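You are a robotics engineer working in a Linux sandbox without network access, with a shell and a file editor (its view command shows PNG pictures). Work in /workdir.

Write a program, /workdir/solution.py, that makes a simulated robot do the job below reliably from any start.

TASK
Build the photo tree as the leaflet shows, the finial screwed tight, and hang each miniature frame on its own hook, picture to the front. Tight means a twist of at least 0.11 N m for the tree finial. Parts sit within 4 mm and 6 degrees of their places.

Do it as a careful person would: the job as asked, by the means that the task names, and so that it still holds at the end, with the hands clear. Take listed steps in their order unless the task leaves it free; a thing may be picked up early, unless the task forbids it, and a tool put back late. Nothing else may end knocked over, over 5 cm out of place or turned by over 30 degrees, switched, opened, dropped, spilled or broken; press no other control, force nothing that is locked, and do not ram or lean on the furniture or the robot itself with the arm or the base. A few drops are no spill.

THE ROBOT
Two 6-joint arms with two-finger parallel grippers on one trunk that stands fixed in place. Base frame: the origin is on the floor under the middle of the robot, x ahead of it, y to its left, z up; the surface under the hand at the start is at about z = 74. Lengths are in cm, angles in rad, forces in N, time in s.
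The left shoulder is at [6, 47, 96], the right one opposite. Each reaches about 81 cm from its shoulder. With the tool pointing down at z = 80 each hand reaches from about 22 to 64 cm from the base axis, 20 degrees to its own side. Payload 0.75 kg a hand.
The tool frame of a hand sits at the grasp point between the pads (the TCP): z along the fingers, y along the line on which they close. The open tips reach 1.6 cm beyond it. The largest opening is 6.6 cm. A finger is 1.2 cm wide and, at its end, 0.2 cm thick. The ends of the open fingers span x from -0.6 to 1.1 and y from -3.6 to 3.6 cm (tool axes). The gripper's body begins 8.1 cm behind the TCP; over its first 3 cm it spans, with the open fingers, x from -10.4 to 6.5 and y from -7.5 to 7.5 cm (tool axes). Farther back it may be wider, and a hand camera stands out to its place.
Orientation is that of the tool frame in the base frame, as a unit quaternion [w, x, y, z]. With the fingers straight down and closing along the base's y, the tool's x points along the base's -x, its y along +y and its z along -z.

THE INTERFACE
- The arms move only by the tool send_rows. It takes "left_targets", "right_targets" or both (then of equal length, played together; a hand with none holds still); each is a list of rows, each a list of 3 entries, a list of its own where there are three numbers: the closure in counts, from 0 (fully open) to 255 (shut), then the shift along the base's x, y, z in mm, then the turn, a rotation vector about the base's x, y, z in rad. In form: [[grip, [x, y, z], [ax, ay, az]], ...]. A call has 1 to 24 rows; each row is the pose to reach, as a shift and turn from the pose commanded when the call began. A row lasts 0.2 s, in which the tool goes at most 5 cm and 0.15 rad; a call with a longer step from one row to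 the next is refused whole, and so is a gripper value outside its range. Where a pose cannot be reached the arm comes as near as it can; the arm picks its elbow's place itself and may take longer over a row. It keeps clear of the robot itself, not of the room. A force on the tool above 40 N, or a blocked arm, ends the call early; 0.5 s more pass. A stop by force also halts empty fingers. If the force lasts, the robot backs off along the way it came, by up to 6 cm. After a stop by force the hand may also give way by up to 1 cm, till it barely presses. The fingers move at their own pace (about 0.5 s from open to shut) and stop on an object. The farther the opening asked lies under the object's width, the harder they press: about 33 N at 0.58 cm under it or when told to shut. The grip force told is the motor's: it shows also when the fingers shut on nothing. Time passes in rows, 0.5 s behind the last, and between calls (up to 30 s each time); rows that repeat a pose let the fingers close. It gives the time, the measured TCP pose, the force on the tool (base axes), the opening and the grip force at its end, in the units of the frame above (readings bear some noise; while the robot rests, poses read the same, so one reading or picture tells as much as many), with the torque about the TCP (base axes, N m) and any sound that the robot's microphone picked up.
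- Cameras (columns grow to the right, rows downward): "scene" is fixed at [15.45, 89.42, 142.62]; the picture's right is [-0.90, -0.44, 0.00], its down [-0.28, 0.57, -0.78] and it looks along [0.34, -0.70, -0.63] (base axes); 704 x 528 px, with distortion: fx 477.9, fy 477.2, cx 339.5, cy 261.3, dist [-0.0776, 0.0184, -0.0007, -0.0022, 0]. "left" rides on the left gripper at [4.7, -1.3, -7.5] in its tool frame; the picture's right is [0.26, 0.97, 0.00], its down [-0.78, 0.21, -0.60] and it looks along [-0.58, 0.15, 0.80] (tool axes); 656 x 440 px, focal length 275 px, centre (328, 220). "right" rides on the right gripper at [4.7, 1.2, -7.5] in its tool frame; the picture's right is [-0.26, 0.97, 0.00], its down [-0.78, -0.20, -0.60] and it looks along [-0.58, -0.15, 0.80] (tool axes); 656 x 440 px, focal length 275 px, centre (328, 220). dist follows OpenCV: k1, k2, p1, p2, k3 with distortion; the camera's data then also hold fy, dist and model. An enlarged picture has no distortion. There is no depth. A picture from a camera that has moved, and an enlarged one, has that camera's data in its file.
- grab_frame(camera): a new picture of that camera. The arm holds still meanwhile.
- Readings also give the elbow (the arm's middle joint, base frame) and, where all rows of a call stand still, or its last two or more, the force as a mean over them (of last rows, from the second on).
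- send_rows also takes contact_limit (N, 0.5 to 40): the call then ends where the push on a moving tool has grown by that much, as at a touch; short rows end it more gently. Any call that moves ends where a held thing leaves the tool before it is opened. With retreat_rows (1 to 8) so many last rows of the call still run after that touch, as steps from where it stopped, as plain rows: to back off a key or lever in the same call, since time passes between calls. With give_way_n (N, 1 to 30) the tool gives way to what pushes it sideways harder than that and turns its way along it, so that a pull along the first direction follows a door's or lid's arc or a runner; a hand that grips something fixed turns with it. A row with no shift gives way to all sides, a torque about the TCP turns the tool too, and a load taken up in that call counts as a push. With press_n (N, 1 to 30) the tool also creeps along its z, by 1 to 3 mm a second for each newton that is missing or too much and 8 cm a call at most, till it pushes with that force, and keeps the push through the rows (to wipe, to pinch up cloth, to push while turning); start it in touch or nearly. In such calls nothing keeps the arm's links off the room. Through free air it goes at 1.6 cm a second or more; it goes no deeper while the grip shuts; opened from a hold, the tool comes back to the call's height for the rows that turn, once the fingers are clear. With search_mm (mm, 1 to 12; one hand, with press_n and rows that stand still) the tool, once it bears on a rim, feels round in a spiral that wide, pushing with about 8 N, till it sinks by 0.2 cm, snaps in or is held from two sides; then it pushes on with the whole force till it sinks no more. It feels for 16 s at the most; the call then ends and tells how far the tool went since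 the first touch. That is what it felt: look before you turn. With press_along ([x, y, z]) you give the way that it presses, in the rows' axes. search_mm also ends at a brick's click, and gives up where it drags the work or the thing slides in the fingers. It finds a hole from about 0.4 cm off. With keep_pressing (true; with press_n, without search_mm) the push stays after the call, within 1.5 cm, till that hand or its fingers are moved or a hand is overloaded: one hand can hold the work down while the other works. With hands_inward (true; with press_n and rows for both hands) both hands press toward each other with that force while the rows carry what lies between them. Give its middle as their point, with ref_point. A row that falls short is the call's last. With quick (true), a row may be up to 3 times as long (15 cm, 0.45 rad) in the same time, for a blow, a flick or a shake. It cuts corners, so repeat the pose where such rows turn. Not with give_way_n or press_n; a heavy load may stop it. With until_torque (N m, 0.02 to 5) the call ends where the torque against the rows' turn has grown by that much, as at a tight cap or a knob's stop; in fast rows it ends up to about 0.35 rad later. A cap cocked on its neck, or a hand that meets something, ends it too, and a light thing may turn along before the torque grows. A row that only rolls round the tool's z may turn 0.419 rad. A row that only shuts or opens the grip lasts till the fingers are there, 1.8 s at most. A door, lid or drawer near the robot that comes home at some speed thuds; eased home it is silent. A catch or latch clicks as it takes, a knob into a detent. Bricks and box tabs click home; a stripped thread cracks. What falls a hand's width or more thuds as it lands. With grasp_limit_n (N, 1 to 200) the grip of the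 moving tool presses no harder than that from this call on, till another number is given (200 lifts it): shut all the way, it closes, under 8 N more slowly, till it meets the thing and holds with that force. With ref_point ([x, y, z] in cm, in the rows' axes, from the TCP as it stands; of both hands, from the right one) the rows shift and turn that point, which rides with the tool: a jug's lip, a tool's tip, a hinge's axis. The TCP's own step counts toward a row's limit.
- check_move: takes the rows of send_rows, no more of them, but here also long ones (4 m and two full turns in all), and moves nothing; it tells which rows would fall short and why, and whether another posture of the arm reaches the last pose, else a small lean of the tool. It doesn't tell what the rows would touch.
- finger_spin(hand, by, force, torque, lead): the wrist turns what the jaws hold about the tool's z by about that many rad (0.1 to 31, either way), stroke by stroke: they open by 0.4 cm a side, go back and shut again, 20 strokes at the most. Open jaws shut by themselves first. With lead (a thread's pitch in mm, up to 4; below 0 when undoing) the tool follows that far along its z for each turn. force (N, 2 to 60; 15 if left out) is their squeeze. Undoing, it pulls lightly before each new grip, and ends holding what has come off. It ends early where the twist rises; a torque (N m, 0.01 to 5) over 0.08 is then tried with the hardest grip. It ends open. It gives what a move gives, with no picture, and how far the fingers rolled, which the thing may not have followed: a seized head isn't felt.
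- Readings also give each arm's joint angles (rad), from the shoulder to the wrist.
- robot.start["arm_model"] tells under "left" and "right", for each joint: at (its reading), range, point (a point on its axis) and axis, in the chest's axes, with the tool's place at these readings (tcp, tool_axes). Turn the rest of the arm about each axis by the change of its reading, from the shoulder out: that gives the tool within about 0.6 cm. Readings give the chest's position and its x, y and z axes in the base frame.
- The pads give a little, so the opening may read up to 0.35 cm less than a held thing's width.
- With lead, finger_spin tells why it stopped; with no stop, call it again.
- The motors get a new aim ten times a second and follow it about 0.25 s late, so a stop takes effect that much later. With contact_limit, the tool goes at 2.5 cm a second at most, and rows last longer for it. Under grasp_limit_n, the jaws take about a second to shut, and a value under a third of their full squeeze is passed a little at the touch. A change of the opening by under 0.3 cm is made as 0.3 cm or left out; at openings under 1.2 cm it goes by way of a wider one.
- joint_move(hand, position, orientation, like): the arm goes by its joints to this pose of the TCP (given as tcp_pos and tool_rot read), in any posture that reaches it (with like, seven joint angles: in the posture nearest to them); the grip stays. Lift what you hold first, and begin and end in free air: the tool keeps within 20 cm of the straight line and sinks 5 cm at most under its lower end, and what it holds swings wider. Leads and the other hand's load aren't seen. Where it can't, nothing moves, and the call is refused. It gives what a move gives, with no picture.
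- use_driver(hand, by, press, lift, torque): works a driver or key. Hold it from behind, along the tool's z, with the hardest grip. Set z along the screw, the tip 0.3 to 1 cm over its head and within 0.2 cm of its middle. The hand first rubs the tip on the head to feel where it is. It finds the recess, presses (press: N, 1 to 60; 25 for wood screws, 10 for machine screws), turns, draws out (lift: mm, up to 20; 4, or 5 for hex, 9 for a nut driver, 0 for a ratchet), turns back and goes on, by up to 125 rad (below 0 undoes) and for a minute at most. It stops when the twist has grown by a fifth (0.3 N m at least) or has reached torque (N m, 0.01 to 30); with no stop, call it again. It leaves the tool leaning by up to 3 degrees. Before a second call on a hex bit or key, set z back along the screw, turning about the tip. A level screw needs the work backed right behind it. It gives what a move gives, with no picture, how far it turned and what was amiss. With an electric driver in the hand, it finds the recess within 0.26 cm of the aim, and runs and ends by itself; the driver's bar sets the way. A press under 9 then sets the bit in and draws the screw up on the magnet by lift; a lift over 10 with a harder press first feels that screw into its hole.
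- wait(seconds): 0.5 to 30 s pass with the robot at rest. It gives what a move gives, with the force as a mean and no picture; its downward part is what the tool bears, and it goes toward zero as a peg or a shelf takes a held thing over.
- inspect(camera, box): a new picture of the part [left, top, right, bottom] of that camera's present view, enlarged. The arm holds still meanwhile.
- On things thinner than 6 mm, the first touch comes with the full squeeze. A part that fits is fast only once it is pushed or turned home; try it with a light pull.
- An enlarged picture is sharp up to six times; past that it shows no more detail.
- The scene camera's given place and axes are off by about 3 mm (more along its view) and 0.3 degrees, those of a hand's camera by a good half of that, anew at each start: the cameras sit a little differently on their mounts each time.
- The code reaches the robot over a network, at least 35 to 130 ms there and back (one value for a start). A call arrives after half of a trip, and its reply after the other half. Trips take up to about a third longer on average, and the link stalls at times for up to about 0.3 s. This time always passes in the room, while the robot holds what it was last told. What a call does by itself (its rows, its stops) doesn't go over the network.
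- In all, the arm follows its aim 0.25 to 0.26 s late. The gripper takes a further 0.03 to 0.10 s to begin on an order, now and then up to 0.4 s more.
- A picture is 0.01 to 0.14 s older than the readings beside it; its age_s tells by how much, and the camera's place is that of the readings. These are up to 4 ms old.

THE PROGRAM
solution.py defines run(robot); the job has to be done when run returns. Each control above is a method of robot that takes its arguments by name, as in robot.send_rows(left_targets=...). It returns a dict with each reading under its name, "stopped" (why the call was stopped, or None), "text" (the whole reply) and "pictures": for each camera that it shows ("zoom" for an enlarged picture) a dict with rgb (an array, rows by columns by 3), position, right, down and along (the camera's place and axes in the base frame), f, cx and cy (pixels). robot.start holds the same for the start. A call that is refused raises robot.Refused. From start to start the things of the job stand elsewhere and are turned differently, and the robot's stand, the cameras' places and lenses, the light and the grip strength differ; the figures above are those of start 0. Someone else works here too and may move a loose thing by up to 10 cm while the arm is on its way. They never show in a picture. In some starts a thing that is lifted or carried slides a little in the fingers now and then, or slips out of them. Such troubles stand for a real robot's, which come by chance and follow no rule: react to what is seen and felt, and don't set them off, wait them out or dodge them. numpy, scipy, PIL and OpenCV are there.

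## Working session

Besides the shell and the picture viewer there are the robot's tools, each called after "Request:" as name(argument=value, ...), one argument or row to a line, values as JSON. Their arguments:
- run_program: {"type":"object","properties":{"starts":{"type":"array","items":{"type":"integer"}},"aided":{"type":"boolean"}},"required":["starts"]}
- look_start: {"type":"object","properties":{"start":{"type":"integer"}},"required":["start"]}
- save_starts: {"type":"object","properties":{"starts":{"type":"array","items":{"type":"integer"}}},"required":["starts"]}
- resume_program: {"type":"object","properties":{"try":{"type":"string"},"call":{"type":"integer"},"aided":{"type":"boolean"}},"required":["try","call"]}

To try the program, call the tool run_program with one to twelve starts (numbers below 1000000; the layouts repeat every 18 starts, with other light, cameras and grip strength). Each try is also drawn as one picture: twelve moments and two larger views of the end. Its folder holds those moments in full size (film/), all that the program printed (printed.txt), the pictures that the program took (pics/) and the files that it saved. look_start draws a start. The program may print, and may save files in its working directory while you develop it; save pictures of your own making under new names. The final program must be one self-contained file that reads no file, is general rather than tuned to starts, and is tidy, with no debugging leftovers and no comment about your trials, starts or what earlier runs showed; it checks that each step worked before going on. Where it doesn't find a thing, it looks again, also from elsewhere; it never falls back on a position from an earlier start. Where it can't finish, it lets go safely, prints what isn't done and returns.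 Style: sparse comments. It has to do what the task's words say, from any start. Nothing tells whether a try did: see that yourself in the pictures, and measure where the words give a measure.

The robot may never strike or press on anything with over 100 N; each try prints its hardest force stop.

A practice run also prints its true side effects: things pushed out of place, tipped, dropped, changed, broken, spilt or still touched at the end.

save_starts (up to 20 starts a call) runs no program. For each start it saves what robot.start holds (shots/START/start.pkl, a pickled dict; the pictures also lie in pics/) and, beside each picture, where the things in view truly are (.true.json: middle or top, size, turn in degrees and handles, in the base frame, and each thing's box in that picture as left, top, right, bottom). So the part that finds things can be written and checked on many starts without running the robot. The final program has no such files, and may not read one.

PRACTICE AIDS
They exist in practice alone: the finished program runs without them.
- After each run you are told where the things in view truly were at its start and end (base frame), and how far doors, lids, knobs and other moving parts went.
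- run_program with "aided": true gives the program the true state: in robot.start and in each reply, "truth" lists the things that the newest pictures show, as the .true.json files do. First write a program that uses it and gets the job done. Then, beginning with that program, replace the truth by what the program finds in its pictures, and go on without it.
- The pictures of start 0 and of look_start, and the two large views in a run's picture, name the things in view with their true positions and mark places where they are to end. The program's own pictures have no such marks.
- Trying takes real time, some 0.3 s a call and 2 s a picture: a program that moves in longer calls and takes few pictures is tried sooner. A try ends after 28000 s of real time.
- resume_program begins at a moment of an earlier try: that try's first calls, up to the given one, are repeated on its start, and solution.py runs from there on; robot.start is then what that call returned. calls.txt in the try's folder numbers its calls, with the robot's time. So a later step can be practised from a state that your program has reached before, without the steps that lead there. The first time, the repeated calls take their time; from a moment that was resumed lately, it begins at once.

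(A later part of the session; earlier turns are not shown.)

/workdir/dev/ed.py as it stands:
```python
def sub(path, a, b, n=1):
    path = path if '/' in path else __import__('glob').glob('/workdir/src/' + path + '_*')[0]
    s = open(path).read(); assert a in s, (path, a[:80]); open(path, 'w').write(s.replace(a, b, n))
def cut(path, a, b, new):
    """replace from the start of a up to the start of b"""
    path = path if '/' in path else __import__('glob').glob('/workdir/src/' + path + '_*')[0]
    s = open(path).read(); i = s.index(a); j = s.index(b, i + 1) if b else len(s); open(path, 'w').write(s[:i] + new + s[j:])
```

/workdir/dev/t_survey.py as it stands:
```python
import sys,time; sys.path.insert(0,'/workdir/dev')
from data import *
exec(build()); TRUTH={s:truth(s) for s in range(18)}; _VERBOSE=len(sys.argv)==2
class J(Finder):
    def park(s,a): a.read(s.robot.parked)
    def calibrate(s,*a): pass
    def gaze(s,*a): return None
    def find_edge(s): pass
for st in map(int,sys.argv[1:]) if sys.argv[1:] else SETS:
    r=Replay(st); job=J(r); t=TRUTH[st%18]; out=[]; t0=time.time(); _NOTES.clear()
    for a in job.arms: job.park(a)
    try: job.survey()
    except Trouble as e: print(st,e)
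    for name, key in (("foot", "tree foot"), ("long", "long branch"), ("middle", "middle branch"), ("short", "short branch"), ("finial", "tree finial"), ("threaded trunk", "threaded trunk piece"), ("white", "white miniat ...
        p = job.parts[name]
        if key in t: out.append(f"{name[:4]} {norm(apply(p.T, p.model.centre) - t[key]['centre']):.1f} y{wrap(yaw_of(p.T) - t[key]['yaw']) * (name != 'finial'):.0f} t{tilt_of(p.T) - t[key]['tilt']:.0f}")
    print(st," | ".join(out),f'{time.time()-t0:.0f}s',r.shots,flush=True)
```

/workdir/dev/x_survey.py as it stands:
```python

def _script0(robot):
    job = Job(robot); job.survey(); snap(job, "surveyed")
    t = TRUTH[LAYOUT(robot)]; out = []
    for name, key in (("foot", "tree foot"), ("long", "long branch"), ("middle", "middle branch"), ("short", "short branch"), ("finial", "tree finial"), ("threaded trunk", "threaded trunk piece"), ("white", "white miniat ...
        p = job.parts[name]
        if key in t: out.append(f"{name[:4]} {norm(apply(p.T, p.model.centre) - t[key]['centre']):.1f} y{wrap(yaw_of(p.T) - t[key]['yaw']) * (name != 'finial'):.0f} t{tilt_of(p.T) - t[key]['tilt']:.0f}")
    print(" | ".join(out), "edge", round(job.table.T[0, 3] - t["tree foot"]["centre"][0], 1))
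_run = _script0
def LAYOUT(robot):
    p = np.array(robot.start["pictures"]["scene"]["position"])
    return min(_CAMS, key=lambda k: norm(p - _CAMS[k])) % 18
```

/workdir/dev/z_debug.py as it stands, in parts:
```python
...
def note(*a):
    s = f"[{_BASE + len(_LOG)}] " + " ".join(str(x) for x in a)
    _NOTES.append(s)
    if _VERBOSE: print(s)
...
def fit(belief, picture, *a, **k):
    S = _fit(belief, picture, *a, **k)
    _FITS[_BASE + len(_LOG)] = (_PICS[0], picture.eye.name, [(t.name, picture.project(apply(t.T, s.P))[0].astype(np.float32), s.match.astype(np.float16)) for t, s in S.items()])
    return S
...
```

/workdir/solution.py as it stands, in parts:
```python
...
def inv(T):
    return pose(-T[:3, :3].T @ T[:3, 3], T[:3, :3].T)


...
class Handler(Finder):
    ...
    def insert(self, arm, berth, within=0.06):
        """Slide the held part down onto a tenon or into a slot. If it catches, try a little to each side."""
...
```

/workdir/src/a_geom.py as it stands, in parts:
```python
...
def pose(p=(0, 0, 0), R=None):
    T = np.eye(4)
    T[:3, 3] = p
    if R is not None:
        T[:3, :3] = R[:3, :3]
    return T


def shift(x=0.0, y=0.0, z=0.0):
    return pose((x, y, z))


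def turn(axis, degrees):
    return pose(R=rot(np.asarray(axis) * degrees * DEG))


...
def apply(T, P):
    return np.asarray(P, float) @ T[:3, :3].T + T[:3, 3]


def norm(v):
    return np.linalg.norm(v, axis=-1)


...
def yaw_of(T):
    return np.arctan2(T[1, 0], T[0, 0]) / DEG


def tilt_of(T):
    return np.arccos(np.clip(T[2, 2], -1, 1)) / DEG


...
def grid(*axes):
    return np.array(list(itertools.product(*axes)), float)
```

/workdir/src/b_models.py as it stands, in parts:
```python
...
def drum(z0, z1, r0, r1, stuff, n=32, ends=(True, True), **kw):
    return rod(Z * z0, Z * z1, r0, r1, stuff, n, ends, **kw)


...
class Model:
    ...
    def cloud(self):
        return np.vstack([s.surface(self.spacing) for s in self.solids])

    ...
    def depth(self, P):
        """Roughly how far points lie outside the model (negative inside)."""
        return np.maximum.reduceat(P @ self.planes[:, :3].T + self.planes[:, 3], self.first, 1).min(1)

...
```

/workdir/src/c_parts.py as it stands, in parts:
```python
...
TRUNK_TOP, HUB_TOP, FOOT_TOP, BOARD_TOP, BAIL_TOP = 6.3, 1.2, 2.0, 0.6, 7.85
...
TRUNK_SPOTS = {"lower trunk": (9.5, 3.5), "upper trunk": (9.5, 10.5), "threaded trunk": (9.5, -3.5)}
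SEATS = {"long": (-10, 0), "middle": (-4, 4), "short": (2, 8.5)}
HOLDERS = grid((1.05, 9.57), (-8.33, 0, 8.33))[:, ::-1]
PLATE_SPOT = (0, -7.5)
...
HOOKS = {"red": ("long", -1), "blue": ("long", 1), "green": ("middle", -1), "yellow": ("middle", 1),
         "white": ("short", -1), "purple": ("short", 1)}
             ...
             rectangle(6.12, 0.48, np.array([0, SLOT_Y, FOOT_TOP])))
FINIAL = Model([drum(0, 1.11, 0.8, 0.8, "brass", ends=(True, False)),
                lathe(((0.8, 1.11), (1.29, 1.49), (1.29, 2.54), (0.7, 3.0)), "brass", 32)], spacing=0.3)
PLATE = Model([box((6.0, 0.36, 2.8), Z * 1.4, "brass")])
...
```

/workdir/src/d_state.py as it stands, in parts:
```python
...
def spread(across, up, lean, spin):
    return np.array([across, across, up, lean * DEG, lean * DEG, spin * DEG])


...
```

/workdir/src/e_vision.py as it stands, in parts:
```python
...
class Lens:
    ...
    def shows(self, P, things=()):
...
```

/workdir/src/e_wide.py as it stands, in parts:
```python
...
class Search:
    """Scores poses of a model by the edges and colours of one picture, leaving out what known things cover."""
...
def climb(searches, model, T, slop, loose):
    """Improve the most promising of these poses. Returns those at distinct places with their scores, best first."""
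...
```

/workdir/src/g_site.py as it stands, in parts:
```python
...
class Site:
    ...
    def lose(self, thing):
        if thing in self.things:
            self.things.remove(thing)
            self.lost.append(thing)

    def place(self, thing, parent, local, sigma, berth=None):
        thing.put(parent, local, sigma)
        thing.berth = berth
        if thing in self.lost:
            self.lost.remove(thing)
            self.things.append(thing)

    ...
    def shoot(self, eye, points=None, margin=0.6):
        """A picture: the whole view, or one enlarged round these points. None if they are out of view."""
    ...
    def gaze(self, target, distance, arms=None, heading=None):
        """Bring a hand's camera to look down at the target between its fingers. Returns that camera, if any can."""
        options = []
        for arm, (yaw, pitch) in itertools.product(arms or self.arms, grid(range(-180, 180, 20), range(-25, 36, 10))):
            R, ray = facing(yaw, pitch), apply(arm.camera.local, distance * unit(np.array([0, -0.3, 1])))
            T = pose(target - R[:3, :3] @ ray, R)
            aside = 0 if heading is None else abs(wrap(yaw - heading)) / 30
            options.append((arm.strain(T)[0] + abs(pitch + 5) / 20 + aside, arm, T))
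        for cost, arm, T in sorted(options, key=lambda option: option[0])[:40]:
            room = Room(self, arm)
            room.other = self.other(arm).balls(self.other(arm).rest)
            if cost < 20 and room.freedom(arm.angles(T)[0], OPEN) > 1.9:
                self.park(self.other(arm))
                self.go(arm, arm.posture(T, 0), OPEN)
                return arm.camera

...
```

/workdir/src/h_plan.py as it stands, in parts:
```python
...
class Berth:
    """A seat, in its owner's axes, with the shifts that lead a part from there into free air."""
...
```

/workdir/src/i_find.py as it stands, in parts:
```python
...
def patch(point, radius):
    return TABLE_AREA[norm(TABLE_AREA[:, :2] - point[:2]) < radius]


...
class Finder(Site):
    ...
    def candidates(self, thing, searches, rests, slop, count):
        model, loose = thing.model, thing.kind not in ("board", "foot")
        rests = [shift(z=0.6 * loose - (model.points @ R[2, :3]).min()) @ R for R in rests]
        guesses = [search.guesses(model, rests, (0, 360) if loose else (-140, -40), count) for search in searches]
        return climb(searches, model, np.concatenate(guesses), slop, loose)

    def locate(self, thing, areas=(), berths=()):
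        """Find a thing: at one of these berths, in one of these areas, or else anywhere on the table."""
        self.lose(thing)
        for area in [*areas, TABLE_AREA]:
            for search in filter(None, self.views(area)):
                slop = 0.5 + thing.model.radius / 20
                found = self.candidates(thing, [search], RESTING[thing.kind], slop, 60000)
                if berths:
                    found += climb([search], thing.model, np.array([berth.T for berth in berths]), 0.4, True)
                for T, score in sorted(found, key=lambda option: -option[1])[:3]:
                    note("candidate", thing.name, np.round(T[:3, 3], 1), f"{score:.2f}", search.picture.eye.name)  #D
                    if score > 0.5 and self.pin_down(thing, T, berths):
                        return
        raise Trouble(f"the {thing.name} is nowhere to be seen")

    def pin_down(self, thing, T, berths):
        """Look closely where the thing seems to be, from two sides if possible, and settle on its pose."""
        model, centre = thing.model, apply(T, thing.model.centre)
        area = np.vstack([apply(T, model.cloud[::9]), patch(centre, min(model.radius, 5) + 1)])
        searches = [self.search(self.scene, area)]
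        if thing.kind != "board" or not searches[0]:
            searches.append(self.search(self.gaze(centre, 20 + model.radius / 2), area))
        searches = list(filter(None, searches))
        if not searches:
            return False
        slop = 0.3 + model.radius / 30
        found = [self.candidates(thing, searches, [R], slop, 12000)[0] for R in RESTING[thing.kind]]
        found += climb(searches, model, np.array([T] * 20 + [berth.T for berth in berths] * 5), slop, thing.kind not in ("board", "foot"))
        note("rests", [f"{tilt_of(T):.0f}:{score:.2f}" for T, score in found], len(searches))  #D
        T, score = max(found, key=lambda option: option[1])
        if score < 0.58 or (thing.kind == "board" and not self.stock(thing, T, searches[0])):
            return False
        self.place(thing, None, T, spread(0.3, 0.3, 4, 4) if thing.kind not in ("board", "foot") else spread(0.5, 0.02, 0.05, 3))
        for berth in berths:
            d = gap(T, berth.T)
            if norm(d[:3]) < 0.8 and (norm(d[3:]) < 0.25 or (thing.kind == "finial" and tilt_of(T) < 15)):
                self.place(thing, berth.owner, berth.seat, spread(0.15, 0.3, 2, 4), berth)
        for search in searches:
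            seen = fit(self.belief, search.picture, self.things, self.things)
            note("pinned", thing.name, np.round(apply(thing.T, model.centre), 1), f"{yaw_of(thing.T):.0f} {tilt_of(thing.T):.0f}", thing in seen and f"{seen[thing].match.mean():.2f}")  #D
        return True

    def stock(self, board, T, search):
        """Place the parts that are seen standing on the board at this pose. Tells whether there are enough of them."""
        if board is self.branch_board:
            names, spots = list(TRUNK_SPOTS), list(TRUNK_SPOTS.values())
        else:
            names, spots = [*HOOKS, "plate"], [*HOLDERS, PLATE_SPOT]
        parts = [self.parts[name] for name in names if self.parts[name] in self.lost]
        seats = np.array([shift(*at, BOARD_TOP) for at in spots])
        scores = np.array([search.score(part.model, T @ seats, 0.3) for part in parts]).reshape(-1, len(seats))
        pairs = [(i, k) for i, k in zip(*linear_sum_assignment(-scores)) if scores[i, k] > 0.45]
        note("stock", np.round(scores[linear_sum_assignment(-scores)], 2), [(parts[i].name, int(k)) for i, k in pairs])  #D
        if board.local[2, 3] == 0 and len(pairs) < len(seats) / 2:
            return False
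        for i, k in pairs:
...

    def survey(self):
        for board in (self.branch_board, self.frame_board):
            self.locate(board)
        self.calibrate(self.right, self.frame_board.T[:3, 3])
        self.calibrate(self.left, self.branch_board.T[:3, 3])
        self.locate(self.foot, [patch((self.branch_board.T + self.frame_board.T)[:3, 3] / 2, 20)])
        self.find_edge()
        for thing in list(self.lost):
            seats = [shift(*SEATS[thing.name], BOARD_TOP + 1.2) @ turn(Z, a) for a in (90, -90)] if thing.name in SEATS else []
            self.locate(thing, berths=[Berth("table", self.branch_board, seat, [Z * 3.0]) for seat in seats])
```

```bash
cd /workdir; (OMP_NUM_THREADS=1 timeout 560 python3 dev/t_survey.py 23 > /tmp/a1 2>&1 &  OMP_NUM_THREADS=1 timeout 560 python3 dev/t_survey.py 26 > /tmp/a2 2>&1; wait); head -30 /tmp/a1; head -24 /tmp/a2;  OMP_NUM_THREADS=1 timeout 560 python3 dev/t_survey.py 17 | head -12
```

```text
[0] candidate branch board [44.7 35.2 74. ] 0.89 scene
[0] rests ['0:0.86', '0:0.86'] 1
[0] stock [0.86 0.84 0.88] [('lower trunk', 0), ('upper trunk', 1), ('threaded trunk', 2)]
[0] pinned branch board [44.8 35.3 74.9] -86 0 0.61
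[0] candidate frame board [41.8 35.1 74. ] 0.79 scene
[0] rests ['0:0.68', '0:0.69'] 1
[0] stock [0.18 0.07 0.13 0.15 0.16 0.14 0.37] []
[0] pinned frame board [41.8 35.2 74.8] -86 0 0.39
[0] candidate foot [52.3 32.1 74. ] 0.27 scene
[0] candidate foot [49.8  1.6 74. ] 0.67 scene
[0] rests ['0:0.66', '0:0.66'] 1
[0] pinned foot [49.9  1.8 75.8] -90 0 0.83
[0] candidate red [ 48.7 -31.4  74.3] 0.71 scene
[0] rests ['9:0.73', '81:0.60', '82:0.50', '88:0.68', '88:0.67', '10:0.74'] 1
[0] pinned red [ 48.6 -31.6  77.6] 87 3 0.67
[0] candidate blue [ 56.  -27.   77.6] 0.64 scene
[0] rests ['5:0.71', '64:0.61', '82:0.49', '85:0.60', '95:0.59', '95:0.58'] 1
[0] pinned blue [ 57. -24.  78.] -93 3 0.68
[0] candidate green [ 48.1 -40.1  74.4] 0.72 scene
[0] rests ['9:0.73', '89:0.66', '82:0.54', '85:0.57', '96:0.58', '10:0.73'] 1
[0] pinned green [ 47.8 -40.2  78.1] 89 8 0.51
[0] candidate yellow [ 55.3 -32.9  74.7] 0.72 scene
[0] rests ['10:0.74', '83:0.61', '79:0.49', '84:0.59', '97:0.59', '6:0.74'] 1
[0] pinned yellow [ 56.6 -32.4  78.2] 87 8 0.61
[0] candidate white [39.  62.4 77.2] 0.67 scene
[0] rests ['1:0.59', '92:0.36', '106:0.34', '79:0.63', '88:0.64', '82:0.64'] 1
[0] pinned white [41.3 65.5 77.8] -120 81 0.63
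[0] candidate purple [ 63.8 -19.7  77.8] 0.40 scene
[0] candidate purple [72.  -6.9 76.9] 0.39 scene
[0] candidate purple [ 69.7 -18.2  75. ] 0.36 scene
[0] candidate branch board [42.5 37.5 74. ] 0.90 scene
[0] rests ['0:0.89', '0:0.89'] 1
[0] stock [0.9  0.9  0.88] [('lower trunk', 1), ('upper trunk', 0), ('threaded trunk', 2)]
[0] pinned branch board [42.6 36.9 74.9] -84 0 0.76
[0] candidate frame board [39.  36.3 74. ] 0.79 scene
[0] rests ['0:0.74', '0:0.74'] 1
[0] stock [0.28 0.21 0.22 0.16 0.22 0.11 0.31] []
[0] pinned frame board [39.  36.3 74.8] -84 0 0.52
[0] candidate foot [45.4  8.  74. ] 0.68 scene
[0] rests ['0:0.66', '0:0.66'] 1
[0] pinned foot [45.4  8.1 75.8] -90 0 0.82
[0] candidate red [ 43.  -23.3  77. ] 0.79 scene
[0] rests ['2:0.71', '90:0.35', '91:0.29', '92:0.77', '94:0.71', '94:0.78'] 1
[0] pinned red [ 44.  -19.2  76.7] -125 92 0.70
[0] candidate blue [ 53.5 -15.4  76.7] 0.77 scene
[0] rests ['1:0.75', '89:0.39', '88:0.37', '92:0.80', '91:0.77', '104:0.78'] 1
[0] pinned blue [ 54.9 -10.7  76.1] -123 91 0.75
[0] candidate green [ 41.8 -31.   76.9] 0.86 scene
[0] rests ['4:0.78', '85:0.39', '82:0.42', '94:0.83', '103:0.79', '94:0.84'] 1
[0] pinned green [ 42.6 -27.1  76.5] -121 92 0.62
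[0] candidate yellow [ 51.7 -24.6  76.9] 0.87 scene
[0] rests ['2:0.80', '94:0.51', '90:0.44', '91:0.84', '86:0.79', '91:0.83'] 1
[0] pinned yellow [ 53.1 -19.8  76.4] -125 91 0.62
[0] candidate white [46.2  5.7 75.3] 0.71 scene
[0] candidate branch board [40.3 37.2 74. ] 0.77 scene
[0] rests ['0:0.74', '0:0.73'] 1
[0] stock [0.74 0.32 0.59] [('lower trunk', 0), ('threaded trunk', 1)]
[0] pinned branch board [40.4 37.1 74.9] -95 0 0.55
[0] candidate frame board [ 38.5 -26.6  74. ] 0.80 scene
[0] rests ['0:0.75', '0:0.75'] 1
[0] stock [0.7  0.68 0.7  0.72 0.59 0.72 0.75] [('red', 1), ('blue', 3), ('green', 2), ('yellow', 4), ('white', 5), ('purple', 0), ('plate', 6)]
[0] pinned frame board [ 38.6 -26.6  74.8] -90 0 0.67
[0] candidate foot [ 62.3 -13.5  74. ] 0.40 scene
[0] candidate foot [ 62.3 -16.4  74. ] 0.39 scene
[0] candidate foot [64.7 -7.8 74. ] 0.35 scene
[0] candidate foot [ 62.3 -13.8  74. ] 0.40 scene
```

```bash
cd /workdir; cat > /tmp/e.py <<'E'
import sys; sys.path.insert(0,'/workdir/dev')
from ed import *
sub('c','''FINIAL = Model([drum(0, 1.11, 0.8, 0.8, "brass", ends=(True, False)),
''','''FINIAL = Model([drum(0, 1.11, 0.8, 0.8, "brass", ends=(True, False)), drum(2.95, 3.0, 0.76, 0.7, "brass", ends=(False, True)),
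''')
sub('g','''        options = []
        for arm, (yaw, pitch) in itertools.product(arms or self.arms, grid(''','''        options, arms = [], [arm for arm in arms or self.arms if not arm.held]
        for arm, (yaw, pitch) in itertools.product(arms, grid(''')
cut('i','    def pin_down','    def calibrate','''    def pin_down(self, thing, T, berths):
        """Look closely where the thing seems to be, from two sides if possible, and settle on its pose."""
        model, centre, loose = thing.model, apply(T, thing.model.centre), thing.kind not in ("board", "foot")
        area = np.vstack([apply(T, model.cloud[::9]), patch(centre, min(model.radius, 5) + 1)])
        searches = [self.search(self.scene, area)]
        if thing.kind != "board" or not searches[0]:
            searches.append(self.search(self.gaze(centre, 20 + model.radius / 2), area))
        searches = list(filter(None, searches))
        if not searches:
            return False
        slop = 0.3 + model.radius / 30
        found = [self.candidates(thing, searches, [R], slop, 12000)[0] for R in RESTING[thing.kind]]
        found = [(*option, None) for option in found + climb(searches, model, np.array([T] * 20), slop, loose)]
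        for berth in berths:
            if norm(apply(berth.T, model.centre) - centre) < 5 + model.radius:
                T, score = climb(searches, model, np.array([berth.T] * 10), 0.3, True)[0]
                if norm(apply(T, model.points) - apply(berth.T, model.points)).mean() < 0.9:
                    found.append((berth.T, score + 0.03, berth))
        note("rests", [f"{tilt_of(T):.0f}:{score:.2f}{'b' * bool(b)}" for T, score, b in found], len(searches))  #D
        T, score, berth = max(found, key=lambda option: option[1])
        if score < 0.6 or (thing.kind == "board" and not self.stock(thing, T, searches)):
            return False
        if berth:
            self.place(thing, berth.owner, berth.seat, spread(0.2, 0.3, 2, 4), berth)
        else:
            self.place(thing, None, T, spread(0.3, 0.3, 4, 4) if loose else spread(0.5, 0.02, 0.05, 3))
        for search in searches:
            seen = fit(self.belief, search.picture, self.things, self.things)
            note("pinned", thing.name, np.round(apply(thing.T, model.centre), 1), f"{yaw_of(thing.T):.0f} {tilt_of(thing.T):.0f}", thing in seen and f"{seen[thing].match.mean():.2f}")  #D
        return True

    def load_of(self, board):
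        """The parts that come on this board, and the places that it has for them."""
        names, spots = (TRUNK_SPOTS, TRUNK_SPOTS.values()) if board is self.branch_board else ([*HOOKS, "plate"], [*HOLDERS, PLATE_SPOT])
        return [self.parts[name] for name in names], np.array([shift(*at, BOARD_TOP) for at in spots])

    def stock(self, board, T, searches):
        """Place the parts that are seen standing on the board at this pose. Tells whether there are enough of them."""
        parts, seats = self.load_of(board)
        if set(parts) & set(self.things):
            return True
        scores = np.max([[search.score(part.model, T @ seats, 0.3) for part in parts] for search in searches], 0)
        pairs = [(i, k) for i, k in zip(*linear_sum_assignment(-scores)) if scores[i, k] > 0.52]
        note("stock", np.round(scores[linear_sum_assignment(-scores)], 2), [(parts[i].name[:3], int(k)) for i, k in pairs])  #D
        for i, k in pairs if len(pairs) > len(seats) / 2 else ():
            self.place(parts[i], board, seats[k], spread(0.1, 0.02, 0.4, 1.5))
        return len(pairs) > len(seats) / 2

    def restock(self, board):
        """Tell the parts on a board apart again, from close by."""
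        parts, seats = self.load_of(board)
        area = np.vstack([apply(board.T @ seat, parts[0].model.cloud[::9]) for seat in seats])
        pictures = [self.shoot(eye, area, 2) for eye in (self.gaze(area.mean(0), 24), self.scene) if eye]
        for picture in filter(None, pictures):
            fit(self.belief, picture, self.things, self.things)
        for part in parts:
            self.lose(part)
        self.stock(board, board.T, [Search(picture, self.things, area) for picture in pictures if picture and picture.shows(area).any()])

''')
cut('i','    def survey',None,'''    def homes(self, thing):
        """The berths in which a part may have come."""
        if thing.kind == "branch":
            seat = shift(*SEATS[thing.name], BOARD_TOP + 1.2)
            return [Berth("table", self.branch_board, seat @ turn(Z, a), [Z * 3.0]) for a in (90, -90)]
        board = self.branch_board if thing.kind == "trunk" else self.frame_board
        parts, seats = self.load_of(board)
        return [Berth("table", board, seat, [Z * 3.0]) for seat in seats if thing in parts]

    def survey(self):
        for board in (self.branch_board, self.frame_board):
            self.locate(board)
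        for arm, board in ((self.right, self.frame_board), (self.left, self.branch_board)):
            self.calibrate(arm, board.T[:3, 3])
            self.restock(board)
        self.locate(self.foot, [patch((self.branch_board.T + self.frame_board.T)[:3, 3] / 2, 20)])
        self.find_edge()
        for thing in list(self.lost):
            self.locate(thing, [patch(self.branch_board.T[:3, 3], 30)], self.homes(thing))
''')
E
python3 /tmp/e.py; (OMP_NUM_THREADS=1 timeout 560 python3 dev/t_survey.py 23 29 > /tmp/a1 2>&1 &  OMP_NUM_THREADS=1 timeout 560 python3 dev/t_survey.py 26 0 > /tmp/a2 2>&1; wait); cat /tmp/a1 /tmp/a2; python3 dev/make.py dev/x_truth.py dev/x_survey.py
```

```text
23 the frame board is nowhere to be seen
23 foot 89.3 y90 t0 | long 99.0 y-5 t0 | midd 98.7 y-5 t0 | shor 100.1 y-45 t0 | fini 92.4 y-0 t0 | thre 0.1 y-0 t0 | whit 101.8 y93 t0 | purp 91.9 y93 t0 8s 4
29 foot 0.2 y0 t0 | long 0.4 y-1 t1 | midd 0.3 y-0 t0 | shor 0.3 y-0 t0 | fini 0.7 y0 t1 | thre 0.2 y0 t0 | whit 0.1 y0 t0 | purp 0.1 y0 t0 28s 16
26 the frame board is nowhere to be seen
26 foot 86.9 y90 t0 | long 97.6 y-6 t0 | midd 97.3 y-6 t0 | shor 100.1 y-39 t0 | fini 88.6 y0 t0 | thre 1.3 y0 t0 | whit 95.6 y101 t0 | purp 88.0 y101 t0 7s 4
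0 foot 0.6 y-0 t0 | long 0.8 y-1 t1 | midd 2.1 y-1 t0 | shor 0.6 y0 t0 | fini 0.4 y0 t0 | thre 0.5 y-1 t0 | whit 0.8 y-0 t0 | purp 0.7 y-0 t0 29s 16
```

```bash
cd /workdir; cat > /tmp/e.py <<'E'
import sys; sys.path.insert(0,'/workdir/dev')
from ed import *
sub('i','''        for area in [*areas, TABLE_AREA]:
''','''        for area in [*areas, TABLE_AREA]:
            for board in [t for t in self.things if t.kind == thing.kind == "board"]:
                area = area[board.model.depth(apply(inv(board.T), area)) > 7]
''')
E
python3 /tmp/e.py; (OMP_NUM_THREADS=1 timeout 560 python3 dev/t_survey.py 23 > /tmp/a1 2>&1 &  OMP_NUM_THREADS=1 timeout 560 python3 dev/t_survey.py 26 > /tmp/a2 2>&1; wait); tail -n 1 /tmp/a1; cat /tmp/a2; python3 dev/make.py dev/x_truth.py dev/x_survey.py
```

```text
23 foot 0.2 y0 t0 | long 99.0 y-5 t0 | midd 98.7 y-5 t0 | shor 100.1 y-45 t0 | fini 92.4 y-0 t0 | thre 0.1 y-0 t0 | whit 0.2 y1 t0 | purp 91.9 y93 t0 15s 10
[0] candidate branch board [42.5 37.5 74. ] 0.90 scene
[0] rests ['0:0.89', '0:0.89'] 1
[0] stock [0.9  0.9  0.88] [('low', 1), ('upp', 0), ('thr', 2)]
[0] pinned branch board [42.6 36.9 74.9] -84 0 0.76
[0] candidate frame board [39.2 36.2 74. ] 0.80 scene
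[0] rests ['0:0.74', '0:0.74'] 1
[0] stock [0.28 0.21 0.23 0.16 0.22 0.11 0.32] []
26 the frame board is nowhere to be seen
26 foot 86.9 y90 t0 | long 97.6 y-6 t0 | midd 97.3 y-6 t0 | shor 100.1 y-39 t0 | fini 88.6 y0 t0 | thre 1.3 y0 t0 | whit 95.6 y101 t0 | purp 88.0 y101 t0 8s 4
```

Request:
run_program(
  starts=[0,17,26,13,12,23],
)

```text
start 0: the program ran to its end; ended at 152 s after 60 calls; force stops 0; side effects: none; picture: runs/029_start0/film.png
truly, at the start (base frame, cm): plain trunk piece middle [61.2, 31.0, 79.1], turned -88.0 degrees; long branch middle [37.6, 46.3, 76.3], turned 91.0 degrees; plain trunk piece middle [54.2, 30.8, 79.1], turned -88.0 degrees; middle branch middle [54.4, 43.5, 77.5], turned 2.0 degrees; threaded trunk piece middle [47.2, 30.6, 78.8], turned -88.0 degrees; short branch middle [71.1, 34.3, 75.7], turned 53.0 degrees; title plate middle [44.1, -26.5, 76.0], turned -95.0 degrees; red miniature frame middle [52.6, -27.2, 78.6], turned -95.0 degrees; blue miniature frame middle [61.8, -19.7, 78.6], turned -95.0 degrees; green miniature frame middle [51.9, -35.5, 78.6], turned -95.0 degrees; yellow miniature frame middle [61.1, -28.0, 78.6], turned -95.0 degrees; white miniature frame middle [60.4, -36.2, 78.6], turned -95.0 degrees; purple miniature frame middle [53.3, -19.0, 78.6], turned -95.0 degrees; tree finial middle [41.6, 21.9, 75.6], turned 24.0 degrees; miniature board middle [51.6, -27.2, 74.8], turned -95.0 degrees; tree foot middle [55.0, 7.0, 75.8], turned -90.0 degrees
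truly, at the end (base frame, cm): plain trunk piece middle [61.2, 31.0, 79.1], turned -88.0 degrees; long branch middle [37.6, 46.3, 76.3], turned 91.0 degrees; plain trunk piece middle [54.2, 30.8, 79.1], turned -88.0 degrees; middle branch middle [54.4, 43.5, 77.5], turned 2.0 degrees; threaded trunk piece middle [47.2, 30.6, 78.8], turned -88.0 degrees; short branch middle [71.1, 34.3, 75.7], turned 53.0 degrees; title plate middle [44.1, -26.5, 76.0], turned -95.0 degrees; red miniature frame middle [52.6, -27.2, 78.6], turned -95.0 degrees; blue miniature frame middle [61.8, -19.7, 78.6], turned -95.0 degrees; green miniature frame middle [51.9, -35.5, 78.6], turned -95.0 degrees; yellow miniature frame middle [61.1, -28.0, 78.6], turned -95.0 degrees; purple miniature frame middle [53.3, -19.0, 78.6], turned -95.0 degrees; tree finial middle [41.6, 21.9, 75.6], turned 24.0 degrees; branch board middle [50.5, 40.2, 75.4], turned -88.0 degrees; tree foot middle [55.0, 7.0, 75.8], turned -90.0 degrees; miniature board middle [51.6, -27.2, 74.8], turned -95.0 degrees
foot 0.5 y-0 t0 | long 0.5 y-0 t0 | midd 0.4 y-0 t0 | shor 0.4 y1 t0 | fini 0.5 y0 t0 | thre 0.4 y-1 t0 | whit 0.7 y0 t0 | purp 0.6 y-0 t0 edge -26.0
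calls 60 wall 190 cpu 56

start 17: the program ran to its end; ended at 167 s after 61 calls; force stops 0; side effects: none; picture: runs/029_start17/film.png
truly, at the start (base frame, cm): plain trunk piece middle [51.1, 26.0, 79.1], turned -95.0 degrees; long branch middle [31.0, 48.8, 76.3], turned -91.0 degrees; plain trunk piece middle [44.2, 26.7, 79.1], turned -95.0 degrees; middle branch middle [47.4, 48.5, 76.3], turned 116.0 degrees; threaded trunk piece middle [37.2, 27.4, 78.8], turned -95.0 degrees; short branch middle [49.9, 28.7, 76.2], turned 167.0 degrees; title plate middle [31.5, -27.0, 76.0], turned -90.0 degrees; red miniature frame middle [40.0, -27.0, 78.6], turned -90.0 degrees; blue miniature frame middle [48.5, -18.7, 78.6], turned -90.0 degrees; green miniature frame middle [39.9, -35.3, 78.6], turned -90.0 degrees; yellow miniature frame middle [48.5, -27.0, 78.6], turned -90.0 degrees; white miniature frame middle [48.4, -35.3, 78.6], turned -90.0 degrees; purple miniature frame middle [40.0, -18.7, 78.6], turned -90.0 degrees; tree finial middle [30.4, 26.6, 76.1], turned -48.0 degrees; tree foot middle [45.0, 7.0, 75.8], turned -90.0 degrees; branch board middle [41.6, 36.5, 75.4], turned -95.0 degrees
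truly, at the end (base frame, cm): plain trunk piece middle [51.1, 26.0, 79.1], turned -95.0 degrees; long branch middle [31.0, 48.8, 76.3], turned -91.0 degrees; plain trunk piece middle [44.2, 26.7, 79.1], turned -95.0 degrees; middle branch middle [47.4, 48.5, 76.3], turned 116.0 degrees; threaded trunk piece middle [37.2, 27.4, 78.8], turned -95.0 degrees; short branch middle [49.9, 28.7, 76.2], turned 167.0 degrees; title plate middle [31.5, -27.0, 76.0], turned -90.0 degrees; red miniature frame middle [40.0, -27.0, 78.6], turned -90.0 degrees; blue miniature frame middle [48.5, -18.7, 78.6], turned -90.0 degrees; green miniature frame middle [39.9, -35.3, 78.6], turned -90.0 degrees; yellow miniature frame middle [48.5, -27.0, 78.6], turned -90.0 degrees; white miniature frame middle [48.4, -35.3, 78.6], turned -90.0 degrees; purple miniature frame middle [40.0, -18.7, 78.6], turned -90.0 degrees; tree finial middle [30.4, 26.6, 76.1], turned -48.0 degrees; branch board middle [41.6, 36.5, 75.4], turned -95.0 degrees; tree foot middle [45.0, 7.0, 75.8], turned -90.0 degrees
foot 0.4 y0 t0 | long 0.4 y-1 t1 | midd 0.7 y0 t0 | shor 0.6 y-0 t-1 | fini 0.5 y-0 t1 | thre 0.5 y-0 t0 | whit 0.2 y-0 t0 | purp 0.4 y0 t0 edge -23.0
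calls 61 wall 194 cpu 64

start 26: the program ran to its end; ended at 158 s after 62 calls; force stops 0; side effects: none; picture: runs/029_start26/film.png
truly, at the start (base frame, cm): plain trunk piece middle [53.7, 27.2, 79.1], turned -84.0 degrees; long branch middle [41.2, 44.6, 77.5], turned 6.0 degrees; plain trunk piece middle [46.7, 26.5, 79.1], turned -84.0 degrees; middle branch middle [45.9, 39.1, 77.5], turned 6.0 degrees; threaded trunk piece middle [39.8, 25.7, 78.8], turned -84.0 degrees; short branch middle [62.5, 24.2, 75.7], turned 39.0 degrees; title plate middle [33.9, -22.7, 76.0], turned -101.0 degrees; red miniature frame middle [42.3, -24.3, 78.6], turned -101.0 degrees; blue miniature frame middle [52.1, -17.6, 78.6], turned -101.0 degrees; green miniature frame middle [40.8, -32.4, 78.6], turned -101.0 degrees; yellow miniature frame middle [50.6, -25.8, 78.6], turned -101.0 degrees; white miniature frame middle [49.1, -34.0, 78.6], turned -101.0 degrees; purple miniature frame middle [43.8, -16.1, 78.6], turned -101.0 degrees; tree finial middle [33.7, 33.9, 76.1], turned -176.0 degrees; tree foot middle [45.0, 7.0, 75.8], turned -90.0 degrees; miniature board middle [41.3, -24.1, 74.8], turned -101.0 degrees
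truly, at the end (base frame, cm): plain trunk piece middle [53.7, 27.2, 79.1], turned -84.0 degrees; long branch middle [41.2, 44.6, 77.5], turned 6.0 degrees; plain trunk piece middle [46.7, 26.5, 79.1], turned -84.0 degrees; middle branch middle [45.9, 39.1, 77.5], turned 6.0 degrees; threaded trunk piece middle [39.8, 25.7, 78.8], turned -84.0 degrees; short branch middle [62.5, 24.2, 75.7], turned 39.0 degrees; title plate middle [33.9, -22.7, 76.0], turned -101.0 degrees; red miniature frame middle [42.3, -24.3, 78.6], turned -101.0 degrees; blue miniature frame middle [52.1, -17.6, 78.6], turned -101.0 degrees; green miniature frame middle [40.8, -32.4, 78.6], turned -101.0 degrees; yellow miniature frame middle [50.6, -25.8, 78.6], turned -101.0 degrees; white miniature frame middle [49.1, -34.0, 78.6], turned -101.0 degrees; purple miniature frame middle [43.8, -16.1, 78.6], turned -101.0 degrees; tree finial middle [33.7, 33.9, 76.1], turned -176.0 degrees; branch board middle [42.2, 35.5, 75.4], turned -84.0 degrees; tree foot middle [45.0, 7.0, 75.8], turned -90.0 degrees
foot 0.4 y0 t0 | long 0.6 y0 t0 | midd 0.6 y0 t0 | shor 0.6 y0 t0 | fini 0.5 y0 t0 | thre 0.5 y0 t0 | whit 0.4 y1 t0 | purp 0.4 y1 t0 edge -22.7
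calls 62 wall 193 cpu 63

start 13: the program ran to its end; ended at 124 s after 45 calls; force stops 0; side effects: none; picture: runs/029_start13/film.png
truly, at the start (base frame, cm): plain trunk piece middle [60.1, 19.2, 79.1], turned -95.0 degrees; long branch middle [50.0, 45.6, 75.0], turned -174.0 degrees; plain trunk piece middle [53.1, 19.8, 79.1], turned -95.0 degrees; middle branch middle [54.7, 32.4, 77.5], turned -5.0 degrees; threaded trunk piece middle [46.1, 20.4, 78.8], turned -95.0 degrees; short branch middle [68.3, 20.8, 75.0], turned 80.0 degrees; title plate middle [42.1, -40.6, 76.0], turned -93.0 degrees; red miniature frame middle [50.6, -41.0, 78.6], turned -93.0 degrees; blue miniature frame middle [59.5, -33.1, 78.6], turned -93.0 degrees; green miniature frame middle [50.2, -49.3, 78.6], turned -93.0 degrees; yellow miniature frame middle [59.1, -41.4, 78.6], turned -93.0 degrees; white miniature frame middle [58.7, -49.7, 78.6], turned -93.0 degrees; purple miniature frame middle [51.0, -32.7, 78.6], turned -93.0 degrees; tree finial middle [41.4, 21.2, 76.1], turned -152.0 degrees; miniature board middle [49.6, -41.0, 74.8], turned -93.0 degrees; tree foot middle [55.0, -8.0, 75.8], turned -90.0 degrees
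truly, at the end (base frame, cm): plain trunk piece middle [60.1, 19.2, 79.1], turned -95.0 degrees; long branch middle [50.0, 45.6, 75.0], turned -174.0 degrees; plain trunk piece middle [53.1, 19.8, 79.1], turned -95.0 degrees; middle branch middle [54.7, 32.4, 77.5], turned -5.0 degrees; threaded trunk piece middle [46.1, 20.4, 78.8], turned -95.0 degrees; short branch middle [68.3, 20.8, 75.0], turned 80.0 degrees; title plate middle [42.1, -40.6, 76.0], turned -93.0 degrees; red miniature frame middle [50.6, -41.0, 78.6], turned -93.0 degrees; blue miniature frame middle [59.5, -33.1, 78.6], turned -93.0 degrees; green miniature frame middle [50.2, -49.3, 78.6], turned -93.0 degrees; yellow miniature frame middle [59.1, -41.4, 78.6], turned -93.0 degrees; white miniature frame middle [58.7, -49.7, 78.6], turned -93.0 degrees; purple miniature frame middle [51.0, -32.7, 78.6], turned -93.0 degrees; tree finial middle [41.4, 21.2, 76.1], turned -152.0 degrees; branch board middle [50.4, 29.6, 75.4], turned -95.0 degrees; tree foot middle [55.0, -8.0, 75.8], turned -90.0 degrees
foot 0.6 y0 t0 | long 0.5 y0 t-0 | midd 0.6 y0 t0 | shor 0.7 y-0 t-0 | fini 0.5 y0 t1 | thre 0.6 y-0 t0 | whit 0.7 y0 t0 | purp 0.6 y1 t0 edge -25.2
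calls 45 wall 157 cpu 48

start 12: the program ran to its end; ended at 130 s after 47 calls; force stops 0; side effects: none; picture: runs/029_start12/film.png
truly, at the start (base frame, cm): plain trunk piece middle [64.5, 28.4, 79.1], turned -89.0 degrees; long branch middle [40.0, 25.9, 76.3], turned -83.0 degrees; plain trunk piece middle [57.5, 28.3, 79.1], turned -89.0 degrees; middle branch middle [57.7, 40.9, 77.5], turned 1.0 degrees; threaded trunk piece middle [50.5, 28.1, 78.8], turned -89.0 degrees; short branch middle [71.4, 28.5, 75.7], turned -64.0 degrees; title plate middle [48.9, -27.0, 76.0], turned -92.0 degrees; red miniature frame middle [57.4, -27.4, 78.6], turned -92.0 degrees; blue miniature frame middle [66.3, -19.5, 78.6], turned -92.0 degrees; green miniature frame middle [57.1, -35.7, 78.6], turned -92.0 degrees; yellow miniature frame middle [65.9, -27.8, 78.6], turned -92.0 degrees; white miniature frame middle [65.6, -36.1, 78.6], turned -92.0 degrees; purple miniature frame middle [57.8, -19.1, 78.6], turned -92.0 degrees; tree finial middle [46.5, 33.6, 76.1], turned -36.0 degrees; tree foot middle [60.0, 7.0, 75.8], turned -90.0 degrees; branch board middle [53.8, 37.7, 75.4], turned -89.0 degrees
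truly, at the end (base frame, cm): plain trunk piece middle [64.5, 28.4, 79.1], turned -89.0 degrees; long branch middle [40.0, 25.9, 76.3], turned -83.0 degrees; plain trunk piece middle [57.5, 28.3, 79.1], turned -89.0 degrees; middle branch middle [57.7, 40.9, 77.5], turned 1.0 degrees; threaded trunk piece middle [50.5, 28.1, 78.8], turned -89.0 degrees; short branch middle [71.4, 28.5, 75.7], turned -64.0 degrees; title plate middle [48.9, -27.0, 76.0], turned -92.0 degrees; red miniature frame middle [57.4, -27.4, 78.6], turned -92.0 degrees; blue miniature frame middle [66.3, -19.5, 78.6], turned -92.0 degrees; green miniature frame middle [57.1, -35.7, 78.6], turned -92.0 degrees; yellow miniature frame middle [65.9, -27.8, 78.6], turned -92.0 degrees; white miniature frame middle [65.6, -36.1, 78.6], turned -92.0 degrees; purple miniature frame middle [57.8, -19.1, 78.6], turned -92.0 degrees; tree finial middle [46.5, 33.6, 76.1], turned -36.0 degrees; branch board middle [53.8, 37.7, 75.4], turned -89.0 degrees; tree foot middle [60.0, 7.0, 75.8], turned -90.0 degrees
foot 0.6 y-0 t0 | long 0.4 y0 t1 | midd 0.4 y0 t0 | shor 0.5 y-0 t0 | fini 0.4 y-0 t1 | thre 0.4 y1 t0 | whit 0.7 y-1 t0 | purp 0.7 y-1 t0 edge -26.0
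calls 47 wall 161 cpu 46

start 23: the program ran to its end; ended at 121 s after 45 calls; force stops 0; side effects: none; picture: runs/029_start23/film.png
truly, at the start (base frame, cm): plain trunk piece middle [56.4, 27.0, 79.1], turned -85.0 degrees; long branch middle [44.4, 44.7, 77.5], turned 5.0 degrees; plain trunk piece middle [49.4, 26.4, 79.1], turned -85.0 degrees; middle branch middle [48.9, 39.0, 77.5], turned 5.0 degrees; threaded trunk piece middle [42.4, 25.8, 78.8], turned -85.0 degrees; short branch middle [65.3, 15.6, 75.7], turned 45.0 degrees; title plate middle [39.2, -31.8, 76.0], turned -92.0 degrees; red miniature frame middle [47.7, -32.2, 78.6], turned -92.0 degrees; blue miniature frame middle [56.5, -24.2, 78.6], turned -92.0 degrees; green miniature frame middle [47.3, -40.5, 78.6], turned -92.0 degrees; yellow miniature frame middle [56.2, -32.5, 78.6], turned -92.0 degrees; white miniature frame middle [55.8, -40.8, 78.6], turned -92.0 degrees; purple miniature frame middle [48.0, -23.9, 78.6], turned -92.0 degrees; tree finial middle [43.1, 33.4, 76.1], turned 168.0 degrees; tree foot middle [50.0, 2.0, 75.8], turned -90.0 degrees; miniature board middle [46.7, -32.1, 74.8], turned -92.0 degrees
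truly, at the end (base frame, cm): plain trunk piece middle [56.4, 27.0, 79.1], turned -85.0 degrees; long branch middle [44.4, 44.7, 77.5], turned 5.0 degrees; plain trunk piece middle [49.4, 26.4, 79.1], turned -85.0 degrees; middle branch middle [48.9, 39.0, 77.5], turned 5.0 degrees; threaded trunk piece middle [42.4, 25.8, 78.8], turned -85.0 degrees; short branch middle [65.3, 15.6, 75.7], turned 45.0 degrees; title plate middle [39.2, -31.8, 76.0], turned -92.0 degrees; red miniature frame middle [47.7, -32.2, 78.6], turned -92.0 degrees; blue miniature frame middle [56.5, -24.2, 78.6], turned -92.0 degrees; green miniature frame middle [47.3, -40.5, 78.6], turned -92.0 degrees; yellow miniature frame middle [56.2, -32.5, 78.6], turned -92.0 degrees; white miniature frame middle [55.8, -40.8, 78.6], turned -92.0 degrees; purple miniature frame middle [48.0, -23.9, 78.6], turned -92.0 degrees; tree finial middle [43.1, 33.4, 76.1], turned 168.0 degrees; branch board middle [45.1, 35.6, 75.4], turned -85.0 degrees; tree foot middle [50.0, 2.0, 75.8], turned -90.0 degrees
foot 0.1 y0 t0 | long 0.2 y-0 t0 | midd 0.2 y-0 t0 | shor 0.2 y1 t0 | fini 0.1 y0 t1 | thre 0.1 y-0 t0 | whit 0.2 y1 t0 | purp 0.1 y1 t0 edge -25.0
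calls 45 wall 151 cpu 46
```

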